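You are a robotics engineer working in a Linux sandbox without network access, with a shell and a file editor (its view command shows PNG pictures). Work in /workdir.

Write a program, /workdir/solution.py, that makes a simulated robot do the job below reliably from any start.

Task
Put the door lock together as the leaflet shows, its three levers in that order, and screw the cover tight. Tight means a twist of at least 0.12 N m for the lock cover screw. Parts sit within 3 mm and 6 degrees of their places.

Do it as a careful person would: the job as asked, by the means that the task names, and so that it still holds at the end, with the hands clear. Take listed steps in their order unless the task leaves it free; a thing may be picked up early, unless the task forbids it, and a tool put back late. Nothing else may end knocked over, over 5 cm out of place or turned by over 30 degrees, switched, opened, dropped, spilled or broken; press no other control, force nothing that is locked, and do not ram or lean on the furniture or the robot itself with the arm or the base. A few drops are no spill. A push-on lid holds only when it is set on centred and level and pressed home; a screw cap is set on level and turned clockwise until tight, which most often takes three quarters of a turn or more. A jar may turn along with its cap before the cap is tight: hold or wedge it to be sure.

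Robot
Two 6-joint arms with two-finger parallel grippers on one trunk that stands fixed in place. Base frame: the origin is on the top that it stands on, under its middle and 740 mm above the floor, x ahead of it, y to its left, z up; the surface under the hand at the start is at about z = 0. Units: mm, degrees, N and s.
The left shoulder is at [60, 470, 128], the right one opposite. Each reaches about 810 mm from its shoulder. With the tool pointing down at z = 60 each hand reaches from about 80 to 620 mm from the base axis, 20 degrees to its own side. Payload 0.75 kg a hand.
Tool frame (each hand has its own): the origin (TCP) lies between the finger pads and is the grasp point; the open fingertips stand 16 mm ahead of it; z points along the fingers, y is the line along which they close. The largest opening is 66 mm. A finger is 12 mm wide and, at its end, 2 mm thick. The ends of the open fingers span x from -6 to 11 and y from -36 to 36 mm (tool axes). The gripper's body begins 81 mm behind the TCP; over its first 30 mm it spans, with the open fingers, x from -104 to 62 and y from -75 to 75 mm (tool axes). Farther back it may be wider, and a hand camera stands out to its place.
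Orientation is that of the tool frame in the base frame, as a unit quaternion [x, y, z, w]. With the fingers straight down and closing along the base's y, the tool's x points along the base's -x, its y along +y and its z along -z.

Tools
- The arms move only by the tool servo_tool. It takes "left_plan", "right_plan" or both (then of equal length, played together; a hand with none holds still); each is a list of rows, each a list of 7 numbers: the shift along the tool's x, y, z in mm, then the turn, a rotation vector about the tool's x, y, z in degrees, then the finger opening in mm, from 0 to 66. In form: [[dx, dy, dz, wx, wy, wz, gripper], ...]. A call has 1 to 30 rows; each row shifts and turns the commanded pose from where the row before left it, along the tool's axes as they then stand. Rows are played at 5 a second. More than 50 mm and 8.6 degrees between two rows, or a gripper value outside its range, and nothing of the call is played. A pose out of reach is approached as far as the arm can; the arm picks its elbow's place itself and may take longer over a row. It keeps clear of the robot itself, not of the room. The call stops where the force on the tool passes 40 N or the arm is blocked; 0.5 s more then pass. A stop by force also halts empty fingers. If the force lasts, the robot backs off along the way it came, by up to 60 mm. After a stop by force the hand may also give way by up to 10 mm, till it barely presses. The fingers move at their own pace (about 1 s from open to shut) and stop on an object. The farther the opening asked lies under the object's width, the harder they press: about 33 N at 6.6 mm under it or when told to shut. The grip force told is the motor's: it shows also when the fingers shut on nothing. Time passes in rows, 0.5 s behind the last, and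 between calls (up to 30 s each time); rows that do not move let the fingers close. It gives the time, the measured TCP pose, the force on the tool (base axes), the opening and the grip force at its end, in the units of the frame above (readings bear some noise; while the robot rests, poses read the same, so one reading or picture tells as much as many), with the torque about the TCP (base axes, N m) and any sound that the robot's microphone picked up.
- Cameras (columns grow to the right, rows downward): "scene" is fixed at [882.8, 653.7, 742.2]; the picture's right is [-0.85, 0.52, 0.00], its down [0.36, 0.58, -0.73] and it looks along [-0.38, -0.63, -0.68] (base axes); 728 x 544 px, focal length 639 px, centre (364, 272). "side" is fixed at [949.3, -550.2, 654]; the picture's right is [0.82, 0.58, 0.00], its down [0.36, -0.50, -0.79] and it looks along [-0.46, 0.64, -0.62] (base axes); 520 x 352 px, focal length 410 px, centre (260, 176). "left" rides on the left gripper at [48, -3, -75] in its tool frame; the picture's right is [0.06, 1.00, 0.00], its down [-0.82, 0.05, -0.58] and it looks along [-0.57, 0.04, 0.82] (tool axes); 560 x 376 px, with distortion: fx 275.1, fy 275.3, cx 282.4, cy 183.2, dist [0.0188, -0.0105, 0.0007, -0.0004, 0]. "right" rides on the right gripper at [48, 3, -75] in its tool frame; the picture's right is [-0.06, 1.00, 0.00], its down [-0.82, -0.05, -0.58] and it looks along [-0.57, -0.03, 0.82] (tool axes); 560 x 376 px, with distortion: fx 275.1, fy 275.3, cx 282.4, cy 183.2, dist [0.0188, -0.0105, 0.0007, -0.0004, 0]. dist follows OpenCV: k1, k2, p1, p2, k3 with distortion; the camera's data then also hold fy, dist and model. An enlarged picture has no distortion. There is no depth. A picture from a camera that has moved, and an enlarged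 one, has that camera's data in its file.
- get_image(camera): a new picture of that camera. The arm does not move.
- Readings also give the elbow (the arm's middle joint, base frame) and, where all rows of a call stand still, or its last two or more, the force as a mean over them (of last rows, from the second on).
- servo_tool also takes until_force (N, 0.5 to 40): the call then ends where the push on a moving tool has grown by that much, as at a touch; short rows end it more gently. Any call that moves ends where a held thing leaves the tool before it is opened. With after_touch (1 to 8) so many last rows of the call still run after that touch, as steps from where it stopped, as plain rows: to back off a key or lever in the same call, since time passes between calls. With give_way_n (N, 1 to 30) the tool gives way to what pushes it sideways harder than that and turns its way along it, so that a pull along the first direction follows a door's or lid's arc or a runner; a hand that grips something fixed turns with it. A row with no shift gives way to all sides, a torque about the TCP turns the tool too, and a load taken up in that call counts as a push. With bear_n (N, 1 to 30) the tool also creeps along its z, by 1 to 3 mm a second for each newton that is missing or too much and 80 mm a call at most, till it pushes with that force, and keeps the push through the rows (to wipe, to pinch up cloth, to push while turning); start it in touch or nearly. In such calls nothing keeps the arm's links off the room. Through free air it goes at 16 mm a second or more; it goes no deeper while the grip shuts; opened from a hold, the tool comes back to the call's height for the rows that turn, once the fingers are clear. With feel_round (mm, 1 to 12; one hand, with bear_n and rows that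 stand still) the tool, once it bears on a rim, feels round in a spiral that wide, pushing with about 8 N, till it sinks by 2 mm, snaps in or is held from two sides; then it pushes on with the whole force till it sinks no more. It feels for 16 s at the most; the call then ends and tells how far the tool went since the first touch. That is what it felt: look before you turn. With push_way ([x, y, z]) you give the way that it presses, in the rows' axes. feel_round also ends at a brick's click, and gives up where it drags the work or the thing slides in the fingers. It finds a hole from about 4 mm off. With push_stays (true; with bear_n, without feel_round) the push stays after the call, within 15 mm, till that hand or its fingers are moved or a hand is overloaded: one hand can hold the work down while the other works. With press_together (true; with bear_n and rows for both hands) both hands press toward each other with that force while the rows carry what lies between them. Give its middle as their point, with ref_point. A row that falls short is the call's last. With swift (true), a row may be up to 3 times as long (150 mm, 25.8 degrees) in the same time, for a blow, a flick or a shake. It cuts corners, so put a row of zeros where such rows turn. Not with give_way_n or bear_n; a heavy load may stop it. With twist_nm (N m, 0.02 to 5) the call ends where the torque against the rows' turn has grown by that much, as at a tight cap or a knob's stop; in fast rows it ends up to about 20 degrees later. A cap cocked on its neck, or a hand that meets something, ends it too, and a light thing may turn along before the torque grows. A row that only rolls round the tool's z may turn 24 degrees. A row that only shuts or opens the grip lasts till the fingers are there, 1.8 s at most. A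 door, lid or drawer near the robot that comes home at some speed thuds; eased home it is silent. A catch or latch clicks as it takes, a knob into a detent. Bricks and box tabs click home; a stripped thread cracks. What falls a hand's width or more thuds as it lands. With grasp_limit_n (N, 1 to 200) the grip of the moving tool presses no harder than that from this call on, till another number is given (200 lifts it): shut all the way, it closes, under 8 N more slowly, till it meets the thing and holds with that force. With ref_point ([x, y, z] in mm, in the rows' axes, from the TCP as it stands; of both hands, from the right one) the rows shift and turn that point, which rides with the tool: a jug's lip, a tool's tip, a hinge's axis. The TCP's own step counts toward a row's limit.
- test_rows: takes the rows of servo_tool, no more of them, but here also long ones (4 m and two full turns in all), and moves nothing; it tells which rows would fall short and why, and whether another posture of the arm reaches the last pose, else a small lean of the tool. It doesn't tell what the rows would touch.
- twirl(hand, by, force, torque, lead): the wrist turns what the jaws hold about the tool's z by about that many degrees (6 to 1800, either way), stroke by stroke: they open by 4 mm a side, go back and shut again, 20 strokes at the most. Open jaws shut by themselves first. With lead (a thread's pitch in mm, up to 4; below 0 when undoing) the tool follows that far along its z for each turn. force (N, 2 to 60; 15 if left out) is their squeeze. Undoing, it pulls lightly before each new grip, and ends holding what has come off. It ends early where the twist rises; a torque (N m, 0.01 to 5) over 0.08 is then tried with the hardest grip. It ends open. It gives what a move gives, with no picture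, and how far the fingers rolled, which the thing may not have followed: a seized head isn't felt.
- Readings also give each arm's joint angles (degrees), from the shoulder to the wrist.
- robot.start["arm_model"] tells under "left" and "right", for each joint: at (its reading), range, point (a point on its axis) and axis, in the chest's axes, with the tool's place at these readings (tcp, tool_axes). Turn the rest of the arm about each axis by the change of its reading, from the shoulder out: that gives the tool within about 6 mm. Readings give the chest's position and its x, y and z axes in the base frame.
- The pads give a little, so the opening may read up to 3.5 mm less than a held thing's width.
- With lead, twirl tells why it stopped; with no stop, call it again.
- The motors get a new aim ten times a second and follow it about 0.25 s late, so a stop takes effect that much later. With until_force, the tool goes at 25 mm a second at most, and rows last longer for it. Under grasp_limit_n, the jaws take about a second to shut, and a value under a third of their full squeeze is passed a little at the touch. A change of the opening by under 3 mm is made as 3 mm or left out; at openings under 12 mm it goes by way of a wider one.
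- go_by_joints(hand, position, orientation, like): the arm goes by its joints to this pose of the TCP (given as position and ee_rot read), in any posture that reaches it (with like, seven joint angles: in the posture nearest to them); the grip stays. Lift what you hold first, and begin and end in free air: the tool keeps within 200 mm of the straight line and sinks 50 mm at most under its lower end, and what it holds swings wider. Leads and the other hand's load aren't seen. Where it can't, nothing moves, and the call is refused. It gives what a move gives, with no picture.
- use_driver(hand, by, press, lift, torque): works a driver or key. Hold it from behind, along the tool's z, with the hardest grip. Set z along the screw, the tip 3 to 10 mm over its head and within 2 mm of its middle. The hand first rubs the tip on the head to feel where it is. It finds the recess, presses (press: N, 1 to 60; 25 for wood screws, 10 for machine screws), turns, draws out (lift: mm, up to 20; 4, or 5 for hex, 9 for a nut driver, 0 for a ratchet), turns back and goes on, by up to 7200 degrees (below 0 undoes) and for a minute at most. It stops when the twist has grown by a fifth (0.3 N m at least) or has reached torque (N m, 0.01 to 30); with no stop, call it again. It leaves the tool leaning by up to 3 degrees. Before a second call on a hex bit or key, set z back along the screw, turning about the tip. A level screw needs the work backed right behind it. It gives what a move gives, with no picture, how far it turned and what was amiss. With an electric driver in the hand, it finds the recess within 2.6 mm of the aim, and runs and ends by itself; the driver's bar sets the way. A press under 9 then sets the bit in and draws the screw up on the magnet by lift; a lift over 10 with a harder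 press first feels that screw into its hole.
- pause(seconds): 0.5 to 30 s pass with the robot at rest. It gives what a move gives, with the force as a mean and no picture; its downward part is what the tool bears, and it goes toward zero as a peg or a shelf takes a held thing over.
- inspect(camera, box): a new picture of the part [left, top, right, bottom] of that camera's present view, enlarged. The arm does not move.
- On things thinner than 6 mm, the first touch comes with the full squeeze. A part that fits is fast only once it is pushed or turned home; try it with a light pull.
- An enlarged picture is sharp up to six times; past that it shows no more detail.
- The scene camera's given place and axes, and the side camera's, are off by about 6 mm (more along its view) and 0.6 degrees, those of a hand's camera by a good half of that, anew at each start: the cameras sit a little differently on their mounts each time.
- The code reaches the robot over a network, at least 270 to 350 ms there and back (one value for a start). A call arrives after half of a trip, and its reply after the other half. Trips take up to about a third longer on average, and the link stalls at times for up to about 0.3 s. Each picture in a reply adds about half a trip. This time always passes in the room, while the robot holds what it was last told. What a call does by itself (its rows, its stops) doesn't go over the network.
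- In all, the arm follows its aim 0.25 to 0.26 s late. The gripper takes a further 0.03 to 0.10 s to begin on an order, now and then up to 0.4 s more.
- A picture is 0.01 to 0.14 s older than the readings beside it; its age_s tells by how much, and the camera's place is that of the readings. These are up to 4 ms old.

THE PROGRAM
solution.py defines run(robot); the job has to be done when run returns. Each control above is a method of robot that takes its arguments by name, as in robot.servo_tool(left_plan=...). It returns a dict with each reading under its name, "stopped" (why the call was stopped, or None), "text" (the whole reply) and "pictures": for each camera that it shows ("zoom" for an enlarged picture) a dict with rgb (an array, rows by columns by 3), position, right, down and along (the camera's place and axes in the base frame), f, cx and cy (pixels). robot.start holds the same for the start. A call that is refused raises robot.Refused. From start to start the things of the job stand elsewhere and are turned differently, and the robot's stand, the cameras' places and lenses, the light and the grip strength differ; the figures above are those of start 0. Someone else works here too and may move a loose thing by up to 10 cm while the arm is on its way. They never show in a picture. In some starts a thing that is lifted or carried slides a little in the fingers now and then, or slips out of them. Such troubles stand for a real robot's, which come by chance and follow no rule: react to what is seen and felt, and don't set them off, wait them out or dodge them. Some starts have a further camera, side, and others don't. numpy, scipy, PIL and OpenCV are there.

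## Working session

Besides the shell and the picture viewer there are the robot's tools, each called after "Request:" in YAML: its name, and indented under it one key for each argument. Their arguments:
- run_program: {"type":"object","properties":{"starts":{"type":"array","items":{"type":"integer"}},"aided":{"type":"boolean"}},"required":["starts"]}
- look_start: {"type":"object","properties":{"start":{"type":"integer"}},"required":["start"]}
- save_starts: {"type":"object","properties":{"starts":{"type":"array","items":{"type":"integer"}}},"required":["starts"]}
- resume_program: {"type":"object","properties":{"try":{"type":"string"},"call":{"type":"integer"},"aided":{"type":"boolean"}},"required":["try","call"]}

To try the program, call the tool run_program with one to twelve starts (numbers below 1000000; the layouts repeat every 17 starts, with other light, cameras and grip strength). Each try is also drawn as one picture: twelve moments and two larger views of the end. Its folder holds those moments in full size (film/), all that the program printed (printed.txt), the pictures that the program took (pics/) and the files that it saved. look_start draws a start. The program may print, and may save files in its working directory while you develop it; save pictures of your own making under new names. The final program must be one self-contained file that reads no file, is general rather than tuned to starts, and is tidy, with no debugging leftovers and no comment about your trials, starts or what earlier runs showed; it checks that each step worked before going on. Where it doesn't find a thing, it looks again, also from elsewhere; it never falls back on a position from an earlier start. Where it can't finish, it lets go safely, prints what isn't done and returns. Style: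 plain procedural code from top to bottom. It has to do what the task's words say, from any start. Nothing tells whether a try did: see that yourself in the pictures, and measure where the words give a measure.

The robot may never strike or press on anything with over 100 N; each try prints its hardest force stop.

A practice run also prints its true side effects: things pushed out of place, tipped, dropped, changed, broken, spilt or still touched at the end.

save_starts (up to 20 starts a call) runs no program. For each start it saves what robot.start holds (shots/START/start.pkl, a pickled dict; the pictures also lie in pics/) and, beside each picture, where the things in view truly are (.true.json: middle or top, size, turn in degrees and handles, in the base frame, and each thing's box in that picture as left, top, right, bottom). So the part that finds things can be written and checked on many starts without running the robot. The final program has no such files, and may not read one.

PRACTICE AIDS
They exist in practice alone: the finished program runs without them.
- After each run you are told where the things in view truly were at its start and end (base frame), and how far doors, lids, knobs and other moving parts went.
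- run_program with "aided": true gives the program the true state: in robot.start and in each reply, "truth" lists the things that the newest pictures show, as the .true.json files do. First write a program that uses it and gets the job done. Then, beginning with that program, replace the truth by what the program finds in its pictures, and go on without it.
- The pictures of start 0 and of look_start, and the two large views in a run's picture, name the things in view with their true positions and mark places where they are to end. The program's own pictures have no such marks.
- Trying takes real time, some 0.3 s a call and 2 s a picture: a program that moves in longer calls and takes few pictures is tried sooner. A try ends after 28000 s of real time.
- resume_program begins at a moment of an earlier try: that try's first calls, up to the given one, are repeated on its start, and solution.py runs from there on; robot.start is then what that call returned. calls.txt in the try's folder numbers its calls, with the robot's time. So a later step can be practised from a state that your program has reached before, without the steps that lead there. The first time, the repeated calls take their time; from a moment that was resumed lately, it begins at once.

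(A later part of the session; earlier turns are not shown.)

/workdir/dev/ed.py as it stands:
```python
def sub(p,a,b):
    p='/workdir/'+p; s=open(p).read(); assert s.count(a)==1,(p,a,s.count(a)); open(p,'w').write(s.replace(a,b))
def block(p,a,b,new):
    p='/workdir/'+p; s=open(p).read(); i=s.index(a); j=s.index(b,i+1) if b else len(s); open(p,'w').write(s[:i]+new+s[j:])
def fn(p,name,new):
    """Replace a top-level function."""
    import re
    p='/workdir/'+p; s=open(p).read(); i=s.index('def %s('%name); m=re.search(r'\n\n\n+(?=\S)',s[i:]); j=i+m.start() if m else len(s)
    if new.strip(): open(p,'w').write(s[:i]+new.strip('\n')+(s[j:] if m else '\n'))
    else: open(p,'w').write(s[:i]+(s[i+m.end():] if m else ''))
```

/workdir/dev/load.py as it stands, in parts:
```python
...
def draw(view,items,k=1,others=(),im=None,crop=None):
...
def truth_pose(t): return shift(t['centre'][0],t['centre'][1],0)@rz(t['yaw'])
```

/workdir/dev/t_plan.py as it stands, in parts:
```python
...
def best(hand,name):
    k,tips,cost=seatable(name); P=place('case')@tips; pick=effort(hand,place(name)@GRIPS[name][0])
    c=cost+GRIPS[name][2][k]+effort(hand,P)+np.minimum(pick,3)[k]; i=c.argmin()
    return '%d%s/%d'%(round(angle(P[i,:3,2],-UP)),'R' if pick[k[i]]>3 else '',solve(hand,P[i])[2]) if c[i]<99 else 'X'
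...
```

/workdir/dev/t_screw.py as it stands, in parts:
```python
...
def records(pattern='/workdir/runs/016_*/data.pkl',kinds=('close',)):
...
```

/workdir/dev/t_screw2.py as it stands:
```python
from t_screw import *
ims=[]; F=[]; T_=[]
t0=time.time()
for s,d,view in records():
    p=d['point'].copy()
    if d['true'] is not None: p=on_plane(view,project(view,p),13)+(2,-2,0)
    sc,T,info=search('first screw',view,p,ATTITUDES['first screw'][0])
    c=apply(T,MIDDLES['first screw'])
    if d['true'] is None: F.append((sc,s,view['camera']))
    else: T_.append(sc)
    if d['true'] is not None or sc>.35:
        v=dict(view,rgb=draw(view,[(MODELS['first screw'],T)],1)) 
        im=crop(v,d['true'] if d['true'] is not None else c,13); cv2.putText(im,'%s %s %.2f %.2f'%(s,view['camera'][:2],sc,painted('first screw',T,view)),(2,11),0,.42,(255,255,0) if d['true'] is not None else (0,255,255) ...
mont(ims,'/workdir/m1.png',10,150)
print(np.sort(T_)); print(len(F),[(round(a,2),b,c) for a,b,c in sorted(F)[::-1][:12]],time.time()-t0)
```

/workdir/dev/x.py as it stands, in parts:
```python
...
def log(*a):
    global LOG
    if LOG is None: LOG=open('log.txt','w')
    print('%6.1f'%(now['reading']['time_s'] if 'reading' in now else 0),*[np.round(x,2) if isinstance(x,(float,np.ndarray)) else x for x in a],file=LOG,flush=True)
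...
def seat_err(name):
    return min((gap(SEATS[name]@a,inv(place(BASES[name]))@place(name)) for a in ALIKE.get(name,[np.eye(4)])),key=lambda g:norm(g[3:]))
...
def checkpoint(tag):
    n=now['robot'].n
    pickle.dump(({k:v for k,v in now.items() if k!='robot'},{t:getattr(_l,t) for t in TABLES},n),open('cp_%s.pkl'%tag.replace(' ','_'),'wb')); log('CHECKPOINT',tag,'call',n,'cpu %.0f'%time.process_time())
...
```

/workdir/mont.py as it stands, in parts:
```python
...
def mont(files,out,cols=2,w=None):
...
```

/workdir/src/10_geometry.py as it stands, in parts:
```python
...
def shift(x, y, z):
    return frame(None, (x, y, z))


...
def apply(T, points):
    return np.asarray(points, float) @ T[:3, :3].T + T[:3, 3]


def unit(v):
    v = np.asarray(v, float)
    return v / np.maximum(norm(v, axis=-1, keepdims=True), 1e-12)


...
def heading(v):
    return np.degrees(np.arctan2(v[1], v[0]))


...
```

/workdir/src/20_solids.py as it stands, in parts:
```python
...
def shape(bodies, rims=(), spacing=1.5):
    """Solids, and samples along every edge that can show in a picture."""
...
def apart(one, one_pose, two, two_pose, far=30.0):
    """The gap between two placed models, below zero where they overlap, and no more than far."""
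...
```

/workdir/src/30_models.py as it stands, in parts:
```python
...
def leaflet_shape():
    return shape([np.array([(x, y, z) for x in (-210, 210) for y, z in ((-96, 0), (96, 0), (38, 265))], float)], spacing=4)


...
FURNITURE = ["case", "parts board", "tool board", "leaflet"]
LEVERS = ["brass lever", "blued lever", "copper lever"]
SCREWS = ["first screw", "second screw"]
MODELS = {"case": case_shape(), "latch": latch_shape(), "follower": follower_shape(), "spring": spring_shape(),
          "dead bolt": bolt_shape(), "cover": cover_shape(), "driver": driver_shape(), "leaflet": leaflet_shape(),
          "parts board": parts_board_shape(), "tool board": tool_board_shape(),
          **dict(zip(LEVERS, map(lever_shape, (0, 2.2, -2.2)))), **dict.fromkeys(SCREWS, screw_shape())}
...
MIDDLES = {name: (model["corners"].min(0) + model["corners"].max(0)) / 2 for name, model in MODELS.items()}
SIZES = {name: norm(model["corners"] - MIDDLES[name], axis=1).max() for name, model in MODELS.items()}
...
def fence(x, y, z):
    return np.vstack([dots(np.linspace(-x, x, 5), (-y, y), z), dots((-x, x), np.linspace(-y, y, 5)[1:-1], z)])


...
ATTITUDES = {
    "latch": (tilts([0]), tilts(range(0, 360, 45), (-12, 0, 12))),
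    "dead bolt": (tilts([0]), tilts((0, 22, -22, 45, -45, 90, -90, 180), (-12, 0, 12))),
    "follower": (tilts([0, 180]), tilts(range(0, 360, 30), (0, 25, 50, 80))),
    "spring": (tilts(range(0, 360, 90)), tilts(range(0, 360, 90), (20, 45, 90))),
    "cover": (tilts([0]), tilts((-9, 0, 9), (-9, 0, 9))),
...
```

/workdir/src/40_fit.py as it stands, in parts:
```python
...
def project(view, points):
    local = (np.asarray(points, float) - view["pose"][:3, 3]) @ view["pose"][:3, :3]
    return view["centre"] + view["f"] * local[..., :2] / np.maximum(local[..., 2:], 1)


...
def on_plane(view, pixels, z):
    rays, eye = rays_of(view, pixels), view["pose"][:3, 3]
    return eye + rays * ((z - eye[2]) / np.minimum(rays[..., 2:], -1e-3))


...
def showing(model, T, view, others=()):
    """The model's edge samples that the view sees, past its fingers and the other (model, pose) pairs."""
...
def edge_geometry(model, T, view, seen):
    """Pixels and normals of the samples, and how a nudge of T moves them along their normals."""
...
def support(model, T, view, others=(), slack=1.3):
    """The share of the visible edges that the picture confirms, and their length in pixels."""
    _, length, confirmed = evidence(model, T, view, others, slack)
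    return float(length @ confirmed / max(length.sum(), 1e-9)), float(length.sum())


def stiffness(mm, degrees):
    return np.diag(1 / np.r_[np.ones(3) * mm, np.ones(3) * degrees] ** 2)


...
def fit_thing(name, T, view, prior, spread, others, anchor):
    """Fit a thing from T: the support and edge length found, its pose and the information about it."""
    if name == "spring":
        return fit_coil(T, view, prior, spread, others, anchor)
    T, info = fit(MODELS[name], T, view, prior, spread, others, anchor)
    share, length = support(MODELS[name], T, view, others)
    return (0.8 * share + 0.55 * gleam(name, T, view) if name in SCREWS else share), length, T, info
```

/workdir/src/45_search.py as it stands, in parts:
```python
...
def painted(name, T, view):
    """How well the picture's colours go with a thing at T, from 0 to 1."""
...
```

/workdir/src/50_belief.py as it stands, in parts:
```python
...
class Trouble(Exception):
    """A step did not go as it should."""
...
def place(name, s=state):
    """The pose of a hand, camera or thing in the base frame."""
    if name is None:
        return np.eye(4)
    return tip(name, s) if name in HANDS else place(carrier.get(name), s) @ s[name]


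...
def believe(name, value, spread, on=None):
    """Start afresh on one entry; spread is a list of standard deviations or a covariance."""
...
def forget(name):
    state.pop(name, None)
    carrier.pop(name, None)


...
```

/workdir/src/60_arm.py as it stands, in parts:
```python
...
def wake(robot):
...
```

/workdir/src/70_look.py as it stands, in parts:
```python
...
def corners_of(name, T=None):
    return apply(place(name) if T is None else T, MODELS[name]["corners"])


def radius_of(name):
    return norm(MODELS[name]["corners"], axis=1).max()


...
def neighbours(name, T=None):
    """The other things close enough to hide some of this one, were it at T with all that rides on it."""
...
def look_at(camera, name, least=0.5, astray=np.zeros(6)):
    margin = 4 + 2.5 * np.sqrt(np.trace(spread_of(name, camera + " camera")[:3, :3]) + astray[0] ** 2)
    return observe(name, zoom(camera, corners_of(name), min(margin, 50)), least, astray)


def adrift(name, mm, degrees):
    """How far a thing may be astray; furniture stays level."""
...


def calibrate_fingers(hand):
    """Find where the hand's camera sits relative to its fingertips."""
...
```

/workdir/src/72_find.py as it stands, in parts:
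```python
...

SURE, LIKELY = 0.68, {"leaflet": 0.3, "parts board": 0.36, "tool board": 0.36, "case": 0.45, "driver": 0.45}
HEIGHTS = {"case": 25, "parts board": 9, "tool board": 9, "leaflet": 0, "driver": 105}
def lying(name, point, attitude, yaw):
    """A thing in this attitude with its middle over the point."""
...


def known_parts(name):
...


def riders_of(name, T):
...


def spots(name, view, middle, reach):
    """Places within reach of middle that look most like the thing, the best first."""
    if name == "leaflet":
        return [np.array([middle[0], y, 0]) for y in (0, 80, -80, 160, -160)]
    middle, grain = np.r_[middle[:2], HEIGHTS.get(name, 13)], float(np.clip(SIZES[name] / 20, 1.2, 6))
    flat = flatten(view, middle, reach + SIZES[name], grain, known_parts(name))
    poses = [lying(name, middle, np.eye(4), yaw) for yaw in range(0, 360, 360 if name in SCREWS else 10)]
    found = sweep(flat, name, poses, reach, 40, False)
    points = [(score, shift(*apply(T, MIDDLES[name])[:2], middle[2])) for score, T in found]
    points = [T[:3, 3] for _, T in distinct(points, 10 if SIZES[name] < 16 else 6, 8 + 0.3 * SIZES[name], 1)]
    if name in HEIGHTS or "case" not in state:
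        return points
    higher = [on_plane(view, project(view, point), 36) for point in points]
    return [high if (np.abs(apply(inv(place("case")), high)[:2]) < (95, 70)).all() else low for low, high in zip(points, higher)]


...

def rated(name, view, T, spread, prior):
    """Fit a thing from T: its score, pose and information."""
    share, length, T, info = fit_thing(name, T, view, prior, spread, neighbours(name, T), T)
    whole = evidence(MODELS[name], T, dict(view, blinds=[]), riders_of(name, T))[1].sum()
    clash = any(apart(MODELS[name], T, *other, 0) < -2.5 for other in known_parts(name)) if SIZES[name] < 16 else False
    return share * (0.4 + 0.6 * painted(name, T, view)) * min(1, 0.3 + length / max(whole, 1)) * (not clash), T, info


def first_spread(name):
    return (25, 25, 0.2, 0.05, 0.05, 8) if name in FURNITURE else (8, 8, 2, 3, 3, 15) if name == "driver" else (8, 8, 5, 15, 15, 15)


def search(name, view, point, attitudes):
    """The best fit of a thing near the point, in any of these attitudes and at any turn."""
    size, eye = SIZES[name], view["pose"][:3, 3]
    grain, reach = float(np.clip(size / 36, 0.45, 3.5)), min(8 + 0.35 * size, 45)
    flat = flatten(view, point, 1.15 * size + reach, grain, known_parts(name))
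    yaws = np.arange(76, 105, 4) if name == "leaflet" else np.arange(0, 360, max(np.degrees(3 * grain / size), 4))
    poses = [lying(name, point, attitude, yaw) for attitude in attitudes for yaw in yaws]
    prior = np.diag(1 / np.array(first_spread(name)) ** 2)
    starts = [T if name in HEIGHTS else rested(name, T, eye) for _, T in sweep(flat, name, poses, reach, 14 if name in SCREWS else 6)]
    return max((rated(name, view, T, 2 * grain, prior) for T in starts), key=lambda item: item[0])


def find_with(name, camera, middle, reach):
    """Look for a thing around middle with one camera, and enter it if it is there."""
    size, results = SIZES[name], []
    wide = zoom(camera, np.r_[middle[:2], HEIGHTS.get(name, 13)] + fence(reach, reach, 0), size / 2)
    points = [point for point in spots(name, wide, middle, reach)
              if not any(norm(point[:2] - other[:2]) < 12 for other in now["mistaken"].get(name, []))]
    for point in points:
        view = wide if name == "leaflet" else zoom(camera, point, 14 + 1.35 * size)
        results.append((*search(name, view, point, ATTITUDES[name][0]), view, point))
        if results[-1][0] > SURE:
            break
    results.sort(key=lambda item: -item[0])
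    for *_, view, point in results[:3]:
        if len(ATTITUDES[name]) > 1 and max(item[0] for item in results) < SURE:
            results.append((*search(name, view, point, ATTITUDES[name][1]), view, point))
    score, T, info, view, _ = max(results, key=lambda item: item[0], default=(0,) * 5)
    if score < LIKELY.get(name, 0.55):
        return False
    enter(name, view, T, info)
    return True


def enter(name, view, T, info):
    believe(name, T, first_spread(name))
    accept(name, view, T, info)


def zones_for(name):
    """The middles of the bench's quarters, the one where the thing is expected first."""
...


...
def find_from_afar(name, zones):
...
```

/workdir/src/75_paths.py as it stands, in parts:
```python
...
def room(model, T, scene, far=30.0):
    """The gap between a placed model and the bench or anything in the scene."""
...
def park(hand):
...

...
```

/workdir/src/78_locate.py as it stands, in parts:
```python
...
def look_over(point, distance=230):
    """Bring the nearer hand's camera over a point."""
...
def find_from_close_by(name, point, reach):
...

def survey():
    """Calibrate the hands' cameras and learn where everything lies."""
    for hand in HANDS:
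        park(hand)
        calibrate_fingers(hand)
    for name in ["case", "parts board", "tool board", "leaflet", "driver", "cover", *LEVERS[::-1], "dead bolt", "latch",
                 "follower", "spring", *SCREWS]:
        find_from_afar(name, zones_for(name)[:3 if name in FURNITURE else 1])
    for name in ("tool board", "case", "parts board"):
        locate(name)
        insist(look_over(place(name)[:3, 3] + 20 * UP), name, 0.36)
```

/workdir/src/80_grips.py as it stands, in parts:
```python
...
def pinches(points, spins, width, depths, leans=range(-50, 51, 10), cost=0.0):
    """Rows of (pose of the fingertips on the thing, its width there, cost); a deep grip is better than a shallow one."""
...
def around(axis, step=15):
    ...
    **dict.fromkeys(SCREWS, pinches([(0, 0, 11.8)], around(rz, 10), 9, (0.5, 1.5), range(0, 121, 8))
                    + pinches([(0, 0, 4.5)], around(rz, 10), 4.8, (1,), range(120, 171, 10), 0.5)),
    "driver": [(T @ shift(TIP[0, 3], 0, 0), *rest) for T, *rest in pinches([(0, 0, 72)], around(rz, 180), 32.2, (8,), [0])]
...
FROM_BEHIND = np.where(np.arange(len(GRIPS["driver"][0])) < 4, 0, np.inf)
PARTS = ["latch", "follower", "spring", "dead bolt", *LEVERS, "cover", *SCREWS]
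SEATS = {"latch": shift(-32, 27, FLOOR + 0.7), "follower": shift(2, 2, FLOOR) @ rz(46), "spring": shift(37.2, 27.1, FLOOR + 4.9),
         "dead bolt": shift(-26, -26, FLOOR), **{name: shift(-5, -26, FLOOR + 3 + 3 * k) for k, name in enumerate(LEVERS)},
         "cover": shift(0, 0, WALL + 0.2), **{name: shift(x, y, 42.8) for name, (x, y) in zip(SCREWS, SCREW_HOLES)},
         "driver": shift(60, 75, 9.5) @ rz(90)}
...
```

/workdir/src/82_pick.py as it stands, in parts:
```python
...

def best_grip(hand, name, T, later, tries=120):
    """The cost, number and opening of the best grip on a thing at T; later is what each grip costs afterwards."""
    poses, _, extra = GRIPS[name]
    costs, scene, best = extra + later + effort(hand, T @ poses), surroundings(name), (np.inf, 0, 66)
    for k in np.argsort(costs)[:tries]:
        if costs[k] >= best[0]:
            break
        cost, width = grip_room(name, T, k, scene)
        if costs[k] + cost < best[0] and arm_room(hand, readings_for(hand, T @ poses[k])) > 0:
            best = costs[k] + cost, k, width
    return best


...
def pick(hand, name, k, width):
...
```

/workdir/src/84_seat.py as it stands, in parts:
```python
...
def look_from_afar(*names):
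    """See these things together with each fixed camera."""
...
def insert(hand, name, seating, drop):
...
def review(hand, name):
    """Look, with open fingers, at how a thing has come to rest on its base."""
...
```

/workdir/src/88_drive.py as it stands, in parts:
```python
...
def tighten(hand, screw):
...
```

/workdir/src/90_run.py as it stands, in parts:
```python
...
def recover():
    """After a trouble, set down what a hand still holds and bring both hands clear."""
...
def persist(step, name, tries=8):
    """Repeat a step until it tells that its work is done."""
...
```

View /workdir/m1.png

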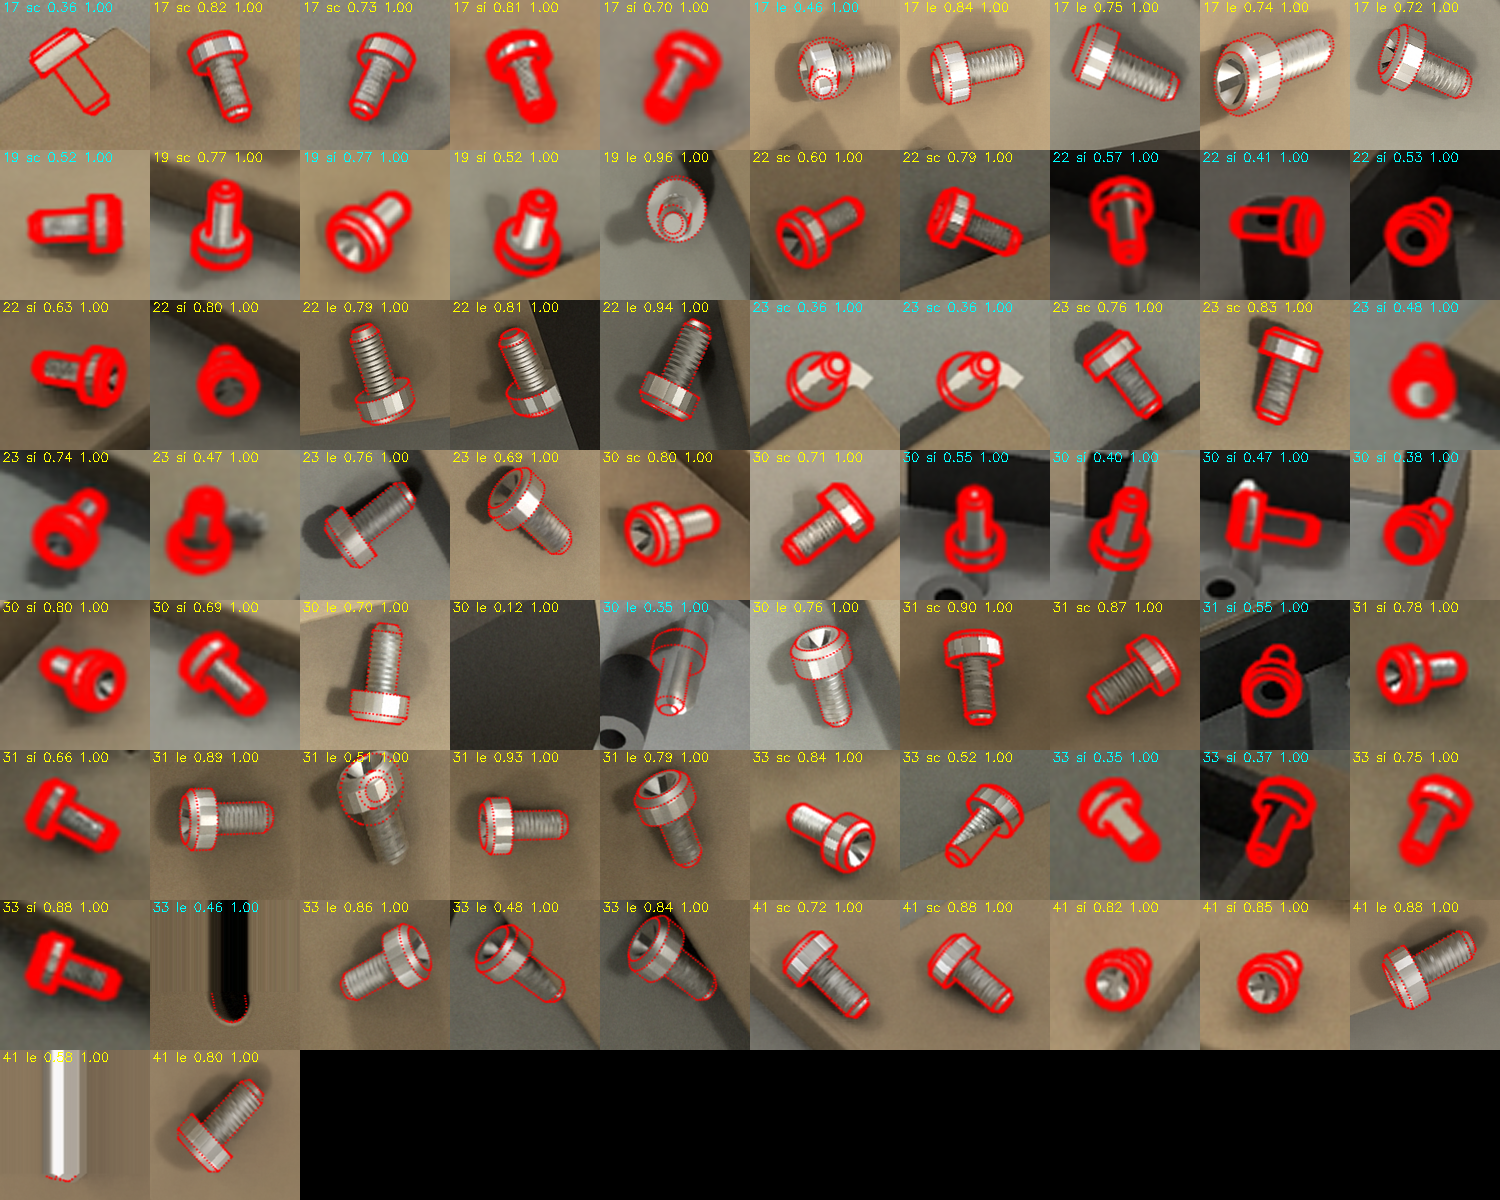

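```bash
cd /workdir && python - <<'E'
import sys; sys.path.insert(0,'dev')
from ed import *
fn('src/72_find.py','rated','''
def rated(name, view, T, spread, prior):
    """Fit a thing from T: its score, pose and information."""
    share, length, T, info = fit_thing(name, T, view, prior, spread, neighbours(name, T), T)
    boundless = dict(view, blinds=[], centre=view["centre"] + 5000, size=view["size"] + 10000)
    whole = edge_geometry(MODELS[name], T, boundless, showing(MODELS[name], T, boundless, riders_of(name, T)))[3].sum()
    score = share * (0.4 + 0.6 * painted(name, T, view)) * min(1, 0.3 + length / max(whole, 1))
    if SIZES[name] < 16:
        score -= 0.12 * over_case(T[:3, 3]) + any(apart(MODELS[name], T, *other, 0) < -2.5 for other in known_parts(name))
    return score, T, info
''')
sub('src/72_find.py','''    if name in HEIGHTS or "case" not in state:
        return points
    higher = [on_plane(view, project(view, point), 36) for point in points]
    return [high if (np.abs(apply(inv(place("case")), high)[:2]) < (95, 70)).all() else low for low, high in zip(points, higher)]
''','''    higher = [on_plane(view, project(view, point), 36) for point in points]
    return [high if name not in HEIGHTS and over_case(high) else low for low, high in zip(points, higher)]
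''')
sub('src/72_find.py','def spots(','''def over_case(point):
    return "case" in state and bool((np.abs(apply(inv(place("case")), point)[:2]) < (95, 70)).all())


def spots(''')
sub('src/72_find.py','360 if name in SCREWS else 10','20 if name in SCREWS else 10')
sub('src/72_find.py','''poses = [lying(name, middle, np.eye(4), yaw)''','''poses = [lying(name, middle, ATTITUDES[name][0][0], yaw)''')
sub('src/30_models.py','''    return shape([np.array([(x, y, z) for x in (-210, 210) for y, z in ((-96, 0), (96, 0), (38, 265))], float)], spacing=4)
''','''    """A stand whose sloping front is all that shows plainly; its ends tell where it is along the bench."""
    model = shape([np.array([(x, y, z) for x in (-210, 210) for y, z in ((-96, 0), (96, 0), (38, 265))], float)], spacing=4)
    front = (model["a"][:, 1] < -0.5) | (model["b"][:, 1] < -0.5)
    return dict(model, weight=model["weight"] * np.where(front, 3 - 2 * np.abs(model["along"][:, 0]), 0.01))
''')
E
cat > dev/t_screw4.py <<'E'
from t_screw import *
out=[]
for s,d,view in records(kinds=('wide',)):
    middle,reach=d['point']; pts=spots('first screw',view,middle,reach)
    for t in d['true']:
        if norm(t[:2]-middle[:2],np.inf)<reach:
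            e=[norm(project(view,p)-project(view,t))*norm(view['pose'][:3,3]-p)/view['f'] for p in pts]
            out.append('%s%s:%s'%(s,view['camera'][:2],np.argmin(e) if min(e)<9 else 'X'))
print(*out)
for s,d,view in records(kinds=('leaflet',)):
    forget('leaflet'); R=[search('leaflet',view,p,ATTITUDES['leaflet'][0]) for p in spots('leaflet',view,zones_for('leaflet')[0],0)]
    t=d['true'][0]; print(s,view['camera'],t['centre'][:2],t['yaw'],*['%.2f (%d %d %d)'%(r[0],*r[1][:2,3],heading(r[1][:3,0])) for r in sorted(R,key=lambda r:-r[0])[:3]])
E
cd dev && python t_screw4.py
```

```text
17sc:2 17sc:0 17si:1 17si:2 17le:1 17le:0 17le:0 17le:1 19sc:2 19si:1 19le:1 22sc:0 22sc:1 22si:4 22si:2 22le:0 22le:1 22le:0 23sc:2 23sc:1 23si:0 23si:1 23le:4 23le:0 30sc:0 30sc:1 30si:2 30si:1 30le:0 30le:X 30le:0 31sc:0 31sc:1 31si:1 31si:3 31le:0 31le:1 31le:0 31le:1 33sc:0 33sc:1 33si:1 33si:0 33le:0 33le:1 33le:3 41sc:1 41sc:0 41si:0 41si:1 41le:0 41le:X 41le:0
17 scene [179.0, 97.0] 91.0 0.56 (154 96 88) 0.40 (156 191 88) 0.27 (163 -6 86)
17 side [179.0, 97.0] 91.0 0.59 (160 91 91) 0.32 (175 118 91) 0.31 (161 49 91)
19 scene [177.0, 69.0] 85.0 0.49 (184 36 91) 0.46 (164 56 89) 0.42 (144 144 95)
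19 side [177.0, 69.0] 85.0 0.57 (155 72 82) 0.50 (145 38 79) 0.27 (127 -41 74)
22 scene [159.0, 65.0] 91.0 0.51 (189 83 87) 0.47 (136 38 83) 0.30 (155 175 90)
22 side [159.0, 65.0] 91.0 0.60 (140 69 90) 0.34 (153 171 91) 0.32 (156 30 90)
23 scene [192.0, 141.0] 93.0 0.52 (189 142 93) 0.30 (163 116 85) 0.28 (177 -169 88)
23 side [192.0, 141.0] 93.0 0.58 (171 146 93) 0.51 (217 121 95) 0.30 (176 39 93)
30 scene [163.0, -50.0] 90.0 0.50 (160 -47 90) 0.49 (187 -41 86) 0.29 (159 59 90)
30 side [163.0, -50.0] 90.0 0.54 (160 -53 90) 0.51 (144 -39 90) 0.36 (144 -150 90)
31 scene [179.0, 39.0] 96.0 0.49 (156 2 91) 0.49 (219 75 92) 0.32 (162 -68 90)
31 side [179.0, 39.0] 96.0 0.61 (159 36 96) 0.59 (175 35 96) 0.40 (163 145 96)
33 scene [177.0, 83.0] 89.0 0.45 (145 46 84) 0.37 (173 84 89) 0.32 (208 -156 78)
33 side [177.0, 83.0] 89.0 0.56 (158 86 89) 0.33 (173 47 89) 0.31 (176 198 88)
41 scene [181.0, 124.0] 86.0 0.64 (162 120 86) 0.54 (177 124 86) 0.32 (151 -180 83)
41 side [181.0, 124.0] 86.0 0.55 (163 116 91) 0.51 (161 144 88) 0.28 (170 9 86)
```

```bash
cd /workdir/dev && python - <<'E'
from t_screw import *
ims=[]
for s,d,view in records(kinds=('leaflet',)):
    if s in('17','31','33'): ims.append(draw(view,[(MODELS['leaflet'],truth_pose(d['true'][0]))],1))
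mont(ims[::2]+ims[1::2],'/workdir/m1.png',3,560)
E
```

```text
(no output)
```

View /workdir/m1.png

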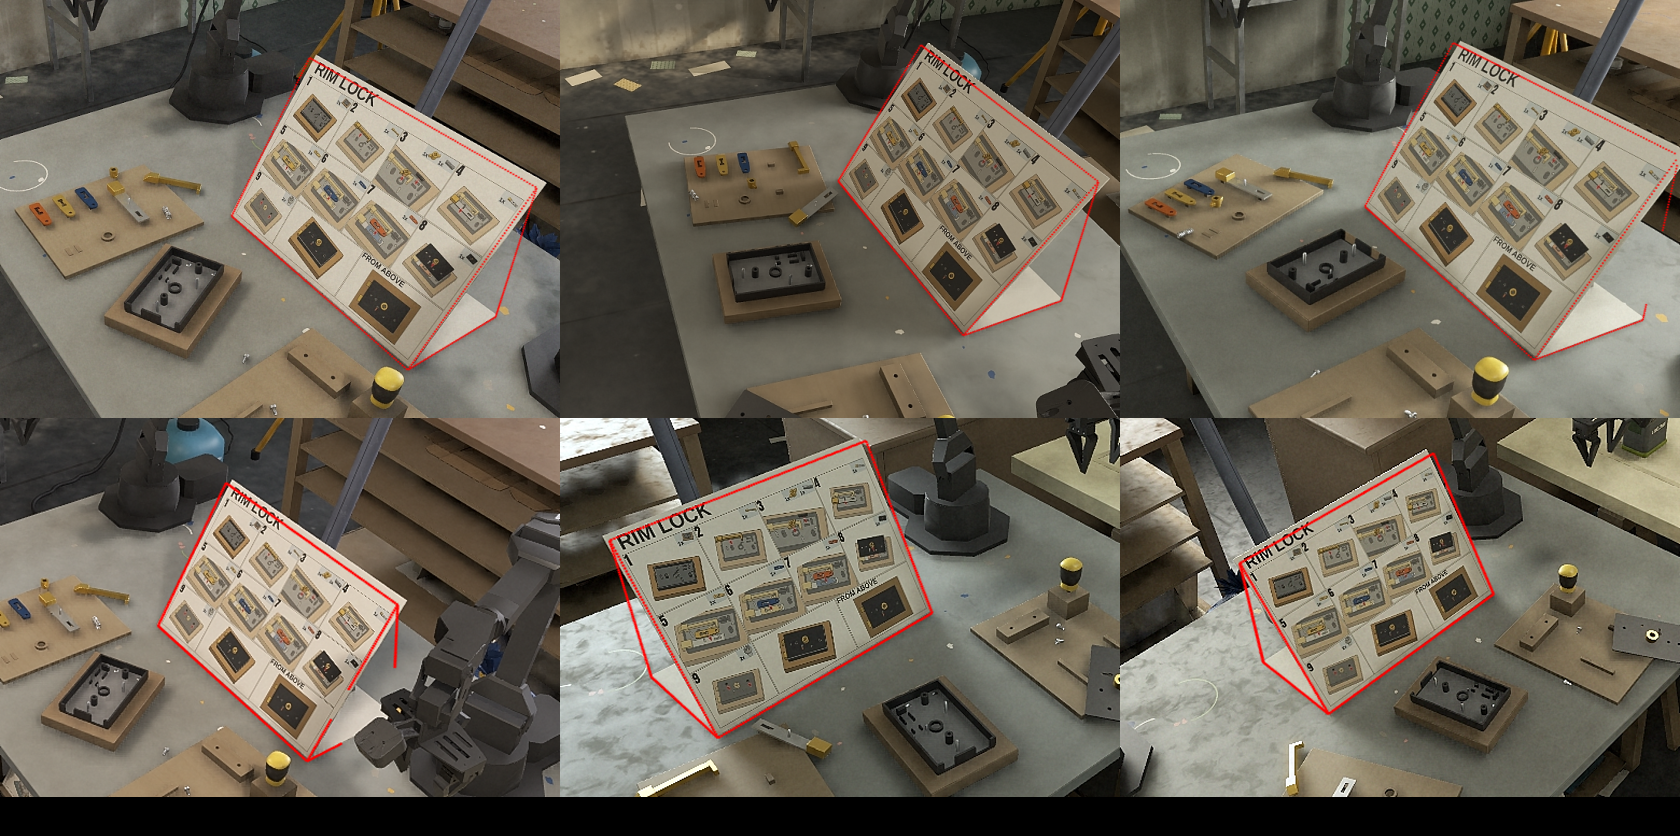

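```bash
cd /workdir/dev && python - <<'E'
from t_screw import *
V=[(view,truth_pose(d['true'][0])) for s,d,view in records(kinds=('leaflet',))]
for z in (262,265,268):
    row=[]
    for y in (44,48,52,55,58,61,64):
        m=shape([np.array([(x,a,b) for x in (-210,210) for a,b in ((-96,0),(96,0),(y,z))],float)],spacing=4)
        front=(m['a'][:,1]<-.5)|(m['b'][:,1]<-.5); m['weight']=m['weight']*np.where(front,1,.01)
        row.append(np.mean([support(m,fit(m,T,v,stiffness((3,3,.5),(.1,.1,1)),3)[0],v)[0] for v,T in V]))
    print(z,np.array(row))
E
```

```text
262 [0.57 0.58 0.58 0.74 0.77 0.71 0.63]
265 [0.55 0.58 0.79 0.79 0.7  0.62 0.56]
268 [0.59 0.75 0.74 0.67 0.62 0.57 0.53]
```

```bash
cd /workdir && python - <<'E'
import sys; sys.path.insert(0,'dev')
from ed import *
sub('src/30_models.py','(38, 265)','(53.5, 265)')
sub('src/72_find.py','{"leaflet": 0.3, "parts board": 0.36, "tool board": 0.36, "case": 0.45, "driver": 0.45}','{"leaflet": 0.5, "parts board": 0.36, "tool board": 0.36, "case": 0.45, "driver": 0.45}')
fn('src/72_find.py','rested','''
def height_of(name, T):
    """How far a thing at T is above the bench or the furniture."""
    return room(MODELS[name], T, [(MODELS[other], place(other), radius_of(other)) for other in FURNITURE[:3] if other in state])


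def rested(name, T, eye):
    """T slid down the line of sight until the thing rests."""
    ray = unit(apply(T, MIDDLES[name]) - eye)
    T = shift(*ray * (60 - corners_of(name, T)[:, 2].min()) / ray[2]) @ T
    for _ in range(9):
        T = shift(*ray * height_of(name, T)) @ T
    return T
''')
fn('src/72_find.py','first_spread','''
def first_spread(name, resting):
    if name in HEIGHTS:
        return np.array((25, 25, 0.2, 0.05, 0.05, 8) if name in FURNITURE else (8, 8, 2, 3, 3, 15))
    return np.array((8, 8, 1 if resting else 5, 15, 15, 15))
''')
sub('src/72_find.py','''    prior = np.diag(1 / np.array(first_spread(name)) ** 2)
''','''    loose, firm = (np.diag(1.0 / first_spread(name, resting) ** 2) for resting in (False, True))
''')
sub('src/72_find.py','''    return max((rated(name, view, T, 2 * grain, prior) for T in starts), key=lambda item: item[0])
''','''    best = max((rated(name, view, T, 2 * grain, loose) for T in starts), key=lambda item: item[0])
    resting = best if name in HEIGHTS else rated(name, view, rested(name, best[1], eye), grain, firm)
    return resting if resting[0] > best[0] - 0.08 else best
''')
sub('src/72_find.py','believe(name, T, first_spread(name))','believe(name, T, first_spread(name, abs(height_of(name, T)) < 1.5))')
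sub('src/72_find.py','fence(reach, reach, 0), size / 2)','fence(reach, reach, 0), size if name == "leaflet" else size / 2)')
sub('src/80_grips.py','''                    + pinches([(0, 0, 4.5)], around(rz, 10), 4.8, (1,), range(120, 171, 10), 0.5)),''',
'''                    + pinches([(0, 0, 4.3)], around(rz, 10), 4.7, (1.3,), (64, 76, 88, 100, 125, 140, 155), 0.5)
                    + pinches([(0, 0, 7)], [T @ rx(-76) for T in around(rz, 10)], 15, (2.4,), (-15, 0, 15), 1.0)),''')
sub('src/82_pick.py','later, tries=120)','later)')
sub('src/82_pick.py','np.argsort(costs)[:tries]','np.argsort(costs)')
fn('src/78_locate.py','locate','''
def comb(name, zones):
    return any(find_from_close_by(name, zone + (x, y, 0), 110) for zone in zones for x in (-70, 80) for y in (-85, 85))


def locate(name):
    """Find a thing that is unknown or was missed: around its last place, then all over the bench, from afar and from close by."""
    if name in state and name not in now["missed"]:
        return
    last, zones = now["missed"].pop(name, None), zones_for(name)
    if name not in FURNITURE:
        forget(name)
    if last is not None:
        if find_from_close_by(name, last, 125):
            return
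        now["mistaken"].setdefault(name, []).append(last)
    for hand in HANDS:
        park(hand)
    if not find_from_afar(name, zones if last is None else [last] + zones) and not comb(name, zones):
        now["missed"][name], now["mistaken"][name] = zones[0] if last is None else last, []
        raise Trouble("the %s is nowhere to be seen" % name)
''')
fn('src/78_locate.py','survey','''
def survey():
    """Calibrate the hands' cameras and learn where everything lies; what stays hidden is sought again when its turn comes."""
    for hand in HANDS:
        park(hand)
        calibrate_fingers(hand)
    for name in FURNITURE:
        find_from_afar(name, zones_for(name))
    loose = ["driver", "cover", *LEVERS[::-1], "dead bolt", "latch", "follower", "spring", *SCREWS]
    for name in loose:
        find_from_afar(name, zones_for(name)[:1])
    for name in ("tool board", "case", "parts board"):
        locate(name)
        look_at(look_over(place(name)[:3, 3] + 20 * UP), name, 0.36)
    for name in loose:
        if name in SCREWS and name in state and not look_at(look_over(place(name)[:3, 3]), name, 0.55, adrift(name, 3, 10)):
            forget(name)
        if name not in state:
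            comb(name, zones_for(name)[:1])
''')
E
cat > solution.py <<'E'
import sys; sys.path.insert(0,'/workdir/dev')
from x import *
def run(robot):
    robot=rec.Rec(robot); wake(robot); survey(); checkpoint('survey')
    try:
        for name in PARTS[7:]:
            log('====',name); persist(fit_part,name,4); checkpoint(name)
        h='left'
        c,k,w=best_grip(h,'driver',place('driver'),FROM_BEHIND); pick(h,'driver',k,w); log('in hand',state['driver'][:3,2:].T); checkpoint('driver')
        for s in SCREWS:
            log(tighten(h,s)['text']); look_from_afar('driver',s,'cover'); log(s,seat_err(s),state['driver'][:3,2:].T)
        insert(h,'driver',SEATS['driver'],0); review(h,'driver')
    except Trouble as e:
        log('TROUBLE',e); recover()
    for h in HANDS: park(h)
E
cd dev; python t_screw2.py; python t_screw4.py | tail -16 | cut -c1-60
```

```text
[0.12 0.21 0.47 0.48 0.49 0.5  0.51 0.6  0.63 0.67 0.69 0.69 0.7  0.7  0.71 0.72 0.72 0.72 0.73 0.73 0.74 0.74 0.74 0.75 0.75 0.75 0.76 0.77 0.79 0.79 0.79 0.79 0.8
 0.8  0.81 0.81 0.81 0.82 0.82 0.83 0.84 0.85 0.85 0.86 0.86 0.87 0.87 0.88 0.88 0.9  0.92 0.94 0.96]
109 [(0.77, '19', 'side'), (0.52, '19', 'scene'), (0.49, '23', 'side'), (0.45, '22', 'side'), (0.42, '17', 'left'), (0.42, '31', 'side'), (0.42, '30', 'side'), (0.41, '22', 'side'), (0.38, '17', 'scene'), (0.38, '30', 'side'), (0.37, '33', 'side'), (0.37, '23', 'scene')] 55.428351402282715
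17 scene [179.0, 97.0] 91.0 0.75 (176 95 91) 0.45 (170 197 8
17 side [179.0, 97.0] 91.0 0.83 (176 94 92) 0.49 (173 180 91
19 scene [177.0, 69.0] 85.0 0.64 (174 74 84) 0.44 (174 58 88
19 side [177.0, 69.0] 85.0 0.77 (174 67 85) 0.45 (144 34 80)
22 scene [159.0, 65.0] 91.0 0.71 (156 64 90) 0.43 (155 172 9
22 side [159.0, 65.0] 91.0 0.78 (156 66 89) 0.44 (156 32 90)
23 scene [192.0, 141.0] 93.0 0.65 (189 141 93) 0.39 (191 103
23 side [192.0, 141.0] 93.0 0.82 (187 144 92) 0.41 (189 109 
30 scene [163.0, -50.0] 90.0 0.60 (160 -53 90) 0.60 (160 -53
30 side [163.0, -50.0] 90.0 0.81 (160 -46 89) 0.81 (160 -46 
31 scene [179.0, 39.0] 96.0 0.71 (176 36 96) 0.71 (176 36 96
31 side [179.0, 39.0] 96.0 0.71 (176 38 95) 0.71 (176 38 95)
33 scene [177.0, 83.0] 89.0 0.65 (174 81 89) 0.48 (175 189 8
33 side [177.0, 83.0] 89.0 0.68 (173 84 88) 0.44 (174 195 89
41 scene [181.0, 124.0] 86.0 0.80 (177 122 87) 0.80 (177 122
41 side [181.0, 124.0] 86.0 0.76 (178 125 85) 0.76 (178 125 
```

Request:
run_program:
  starts: [0,6]
  aided: true

```text
start 0: the program ran to its end; ended at 1006 s after 811 calls; force stops 0; side effects: none; picture: runs/017_start0/film.png
truly, at the start (base frame, mm): rim lock case middle [482.0, 22.0, 25.0], turned -151.0 degrees; latch bolt middle [326.0, -237.0, 14.0], turned 140.0 degrees; latch spring middle [382.0, -165.0, 14.0], turned 77.0 degrees; spindle follower middle [405.0, -319.0, 17.0], turned -101.0 degrees; dead bolt middle [430.0, -220.0, 25.0], turned 90.0 degrees; brass lock lever middle [530.0, -272.0, 19.0], turned 90.0 degrees; blued lock lever middle [485.0, -272.0, 19.0], turned 90.0 degrees; copper lock lever middle [575.0, -272.0, 19.0], turned 90.0 degrees; lock cover middle [500.0, 390.0, 19.0], turned -101.0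 degrees; lock cover screw middle [483.0, 269.0, 13.0], turned 119.0 degrees; lock cover screw middle [458.0, 172.0, 4.0], turned 117.0 degrees; lock leaflet middle [179.0, 97.0, 133.0], turned 91.0 degrees; short screwdriver middle [380.0, 346.0, 57.0], turned -78.0 degrees; lock cover board middle [461.0, 299.0, 23.0], turned 97.0 degrees; lock parts board middle [470.0, -220.0, 9.0], turned 90.0 degrees
truly, at the end (base frame, mm): rim lock case middle [379.0, 79.0, 25.0], turned 179.0 degrees; latch bolt middle [326.0, -237.0, 14.0], turned 140.0 degrees; latch spring middle [382.0, -165.0, 14.0], turned 77.0 degrees; spindle follower middle [405.0, -319.0, 17.0], turned -101.0 degrees; dead bolt middle [430.0, -220.0, 25.0], turned 90.0 degrees; brass lock lever middle [530.0, -272.0, 19.0], turned 90.0 degrees; blued lock lever middle [485.0, -272.0, 19.0], turned 90.0 degrees; copper lock lever middle [575.0, -272.0, 19.0], turned 90.0 degrees; lock cover middle [380.0, 79.0, 51.0], turned 179.0 degrees; lock cover screw middle [458.0, 172.0, 4.0], turned 117.0 degrees; short screwdriver middle [380.0, 346.0, 57.0], turned -78.0 degrees; lock cover board middle [461.0, 299.0, 23.0], turned 97.0 degrees; laser level middle [230.0, 870.0, 95.0], turned -90.0 degrees; lock parts board middle [470.0, -220.0, 9.0], turned 90.0 degrees

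start 6: the program ran to its end; ended at 424 s after 314 calls; force stops 0; side effects: none; picture: runs/017_start6/film.png
truly, at the start (base frame, mm): rim lock case middle [508.0, 24.0, 25.0], turned -168.0 degrees; latch bolt middle [329.0, -244.0, 16.0], turned -160.0 degrees; latch spring middle [539.0, -228.0, 14.0], turned 97.0 degrees; spindle follower middle [528.0, -152.0, 17.0], turned -92.0 degrees; dead bolt middle [401.0, -149.0, 17.0], turned 129.0 degrees; brass lock lever middle [522.0, -293.0, 19.0], turned 73.0 degrees; blued lock lever middle [479.0, -280.0, 19.0], turned 73.0 degrees; copper lock lever middle [565.0, -306.0, 19.0], turned 73.0 degrees; lock cover middle [537.0, 288.0, 24.0], turned 92.0 degrees; lock cover screw middle [595.0, 173.0, 4.0], turned -160.0 degrees; lock cover screw middle [464.0, 365.0, 13.0], turned 82.0 degrees; lock leaflet middle [192.0, 141.0, 133.0], turned 93.0 degrees; short screwdriver middle [401.0, 341.0, 57.0], turned -83.0 degrees; lock cover board middle [477.0, 287.0, 23.0], turned 92.0 degrees
truly, at the end (base frame, mm): rim lock case middle [394.0, 94.0, 25.0], turned 179.0 degrees; latch bolt middle [329.0, -244.0, 16.0], turned -160.0 degrees; latch spring middle [539.0, -228.0, 14.0], turned 97.0 degrees; spindle follower middle [528.0, -152.0, 17.0], turned -92.0 degrees; dead bolt middle [401.0, -149.0, 17.0], turned 129.0 degrees; brass lock lever middle [522.0, -293.0, 19.0], turned 73.0 degrees; blued lock lever middle [479.0, -280.0, 19.0], turned 73.0 degrees; copper lock lever middle [565.0, -306.0, 19.0], turned 73.0 degrees; lock cover middle [394.0, 93.0, 51.0], turned 179.0 degrees; lock cover screw middle [595.0, 173.0, 4.0], turned -160.0 degrees; lock cover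 screw middle [434.0, 517.0, 4.0], turned 25.0 degrees; short screwdriver middle [402.0, 343.0, 57.0], turned -80.0 degrees; laser level middle [230.0, 870.0, 95.0], turned -90.0 degrees; lock cover board middle [477.0, 287.0, 23.0], turned 91.0 degrees; lock parts board middle [479.0, -226.0, 9.0], turned 73.0 degrees
```

```bash
cd /workdir && wc -l src/*.py dev/*.py && cat solution.py && cat dev/lg.sh && ls runs | tail -8
```

```text
    96 src/10_geometry.py
   103 src/20_solids.py
   191 src/30_models.py
   166 src/40_fit.py
   130 src/45_search.py
   142 src/50_belief.py
   141 src/60_arm.py
   133 src/70_look.py
   125 src/72_find.py
   101 src/75_paths.py
    59 src/78_locate.py
   117 src/80_grips.py
   101 src/82_pick.py
    84 src/83_regrasp.py
    98 src/84_seat.py
   121 src/86_case.py
    24 src/88_drive.py
    77 src/90_run.py
     8 dev/an1.py
    18 dev/an2.py
    22 dev/an3.py
    11 dev/an4.py
    13 dev/an5.py
    20 dev/an6.py
    10 dev/an7.py
    37 dev/ba.py
    10 dev/ed.py
    36 dev/kin.py
    36 dev/layout.py
    30 dev/load.py
    26 dev/m_boards.py
    18 dev/m_bolts.py
    32 dev/m_case.py
    26 dev/m_driver.py
    20 dev/m_fing.py
    33 dev/m_small.py
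    12 dev/m_spring.py
    23 dev/measure.py
    30 dev/rec.py
    15 dev/sheet.py
    30 dev/t_find.py
    29 dev/t_plan.py
    21 dev/t_screw.py
    15 dev/t_screw2.py
    17 dev/t_screw3.py
    12 dev/t_screw4.py
    93 dev/x.py
  2712 total
import sys; sys.path.insert(0,'/workdir/dev')
from x import *
def run(robot):
    robot=rec.Rec(robot); wake(robot); survey(); checkpoint('survey')
    try:
        for name in PARTS[7:]:
            log('====',name); persist(fit_part,name,4); checkpoint(name)
        h='left'
        c,k,w=best_grip(h,'driver',place('driver'),FROM_BEHIND); pick(h,'driver',k,w); log('in hand',state['driver'][:3,2:].T); checkpoint('driver')
        for s in SCREWS:
            log(tighten(h,s)['text']); look_from_afar('driver',s,'cover'); log(s,seat_err(s),state['driver'][:3,2:].T)
        insert(h,'driver',SEATS['driver'],0); review(h,'driver')
    except Trouble as e:
        log('TROUBLE',e); recover()
    for h in HANDS: park(h)
#!/bin/bash
# lg.sh run from-pattern [n] : compact log
sed -n "/$2/,\$p" /workdir/runs/$1/log.txt | grep -v -e search -e 'observe #.* True' | sed -e 's/np.float64//g; s/np.int64//g; s/  */ /g; s/\[ /[/g; s/\(\.[0-9][0-9]\)[0-9]*/\1/g' | cut -c1-${4:-150} | head -${3:-60}
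016_start22
016_start23
016_start30
016_start31
016_start33
016_start41
017_start0
017_start6
```

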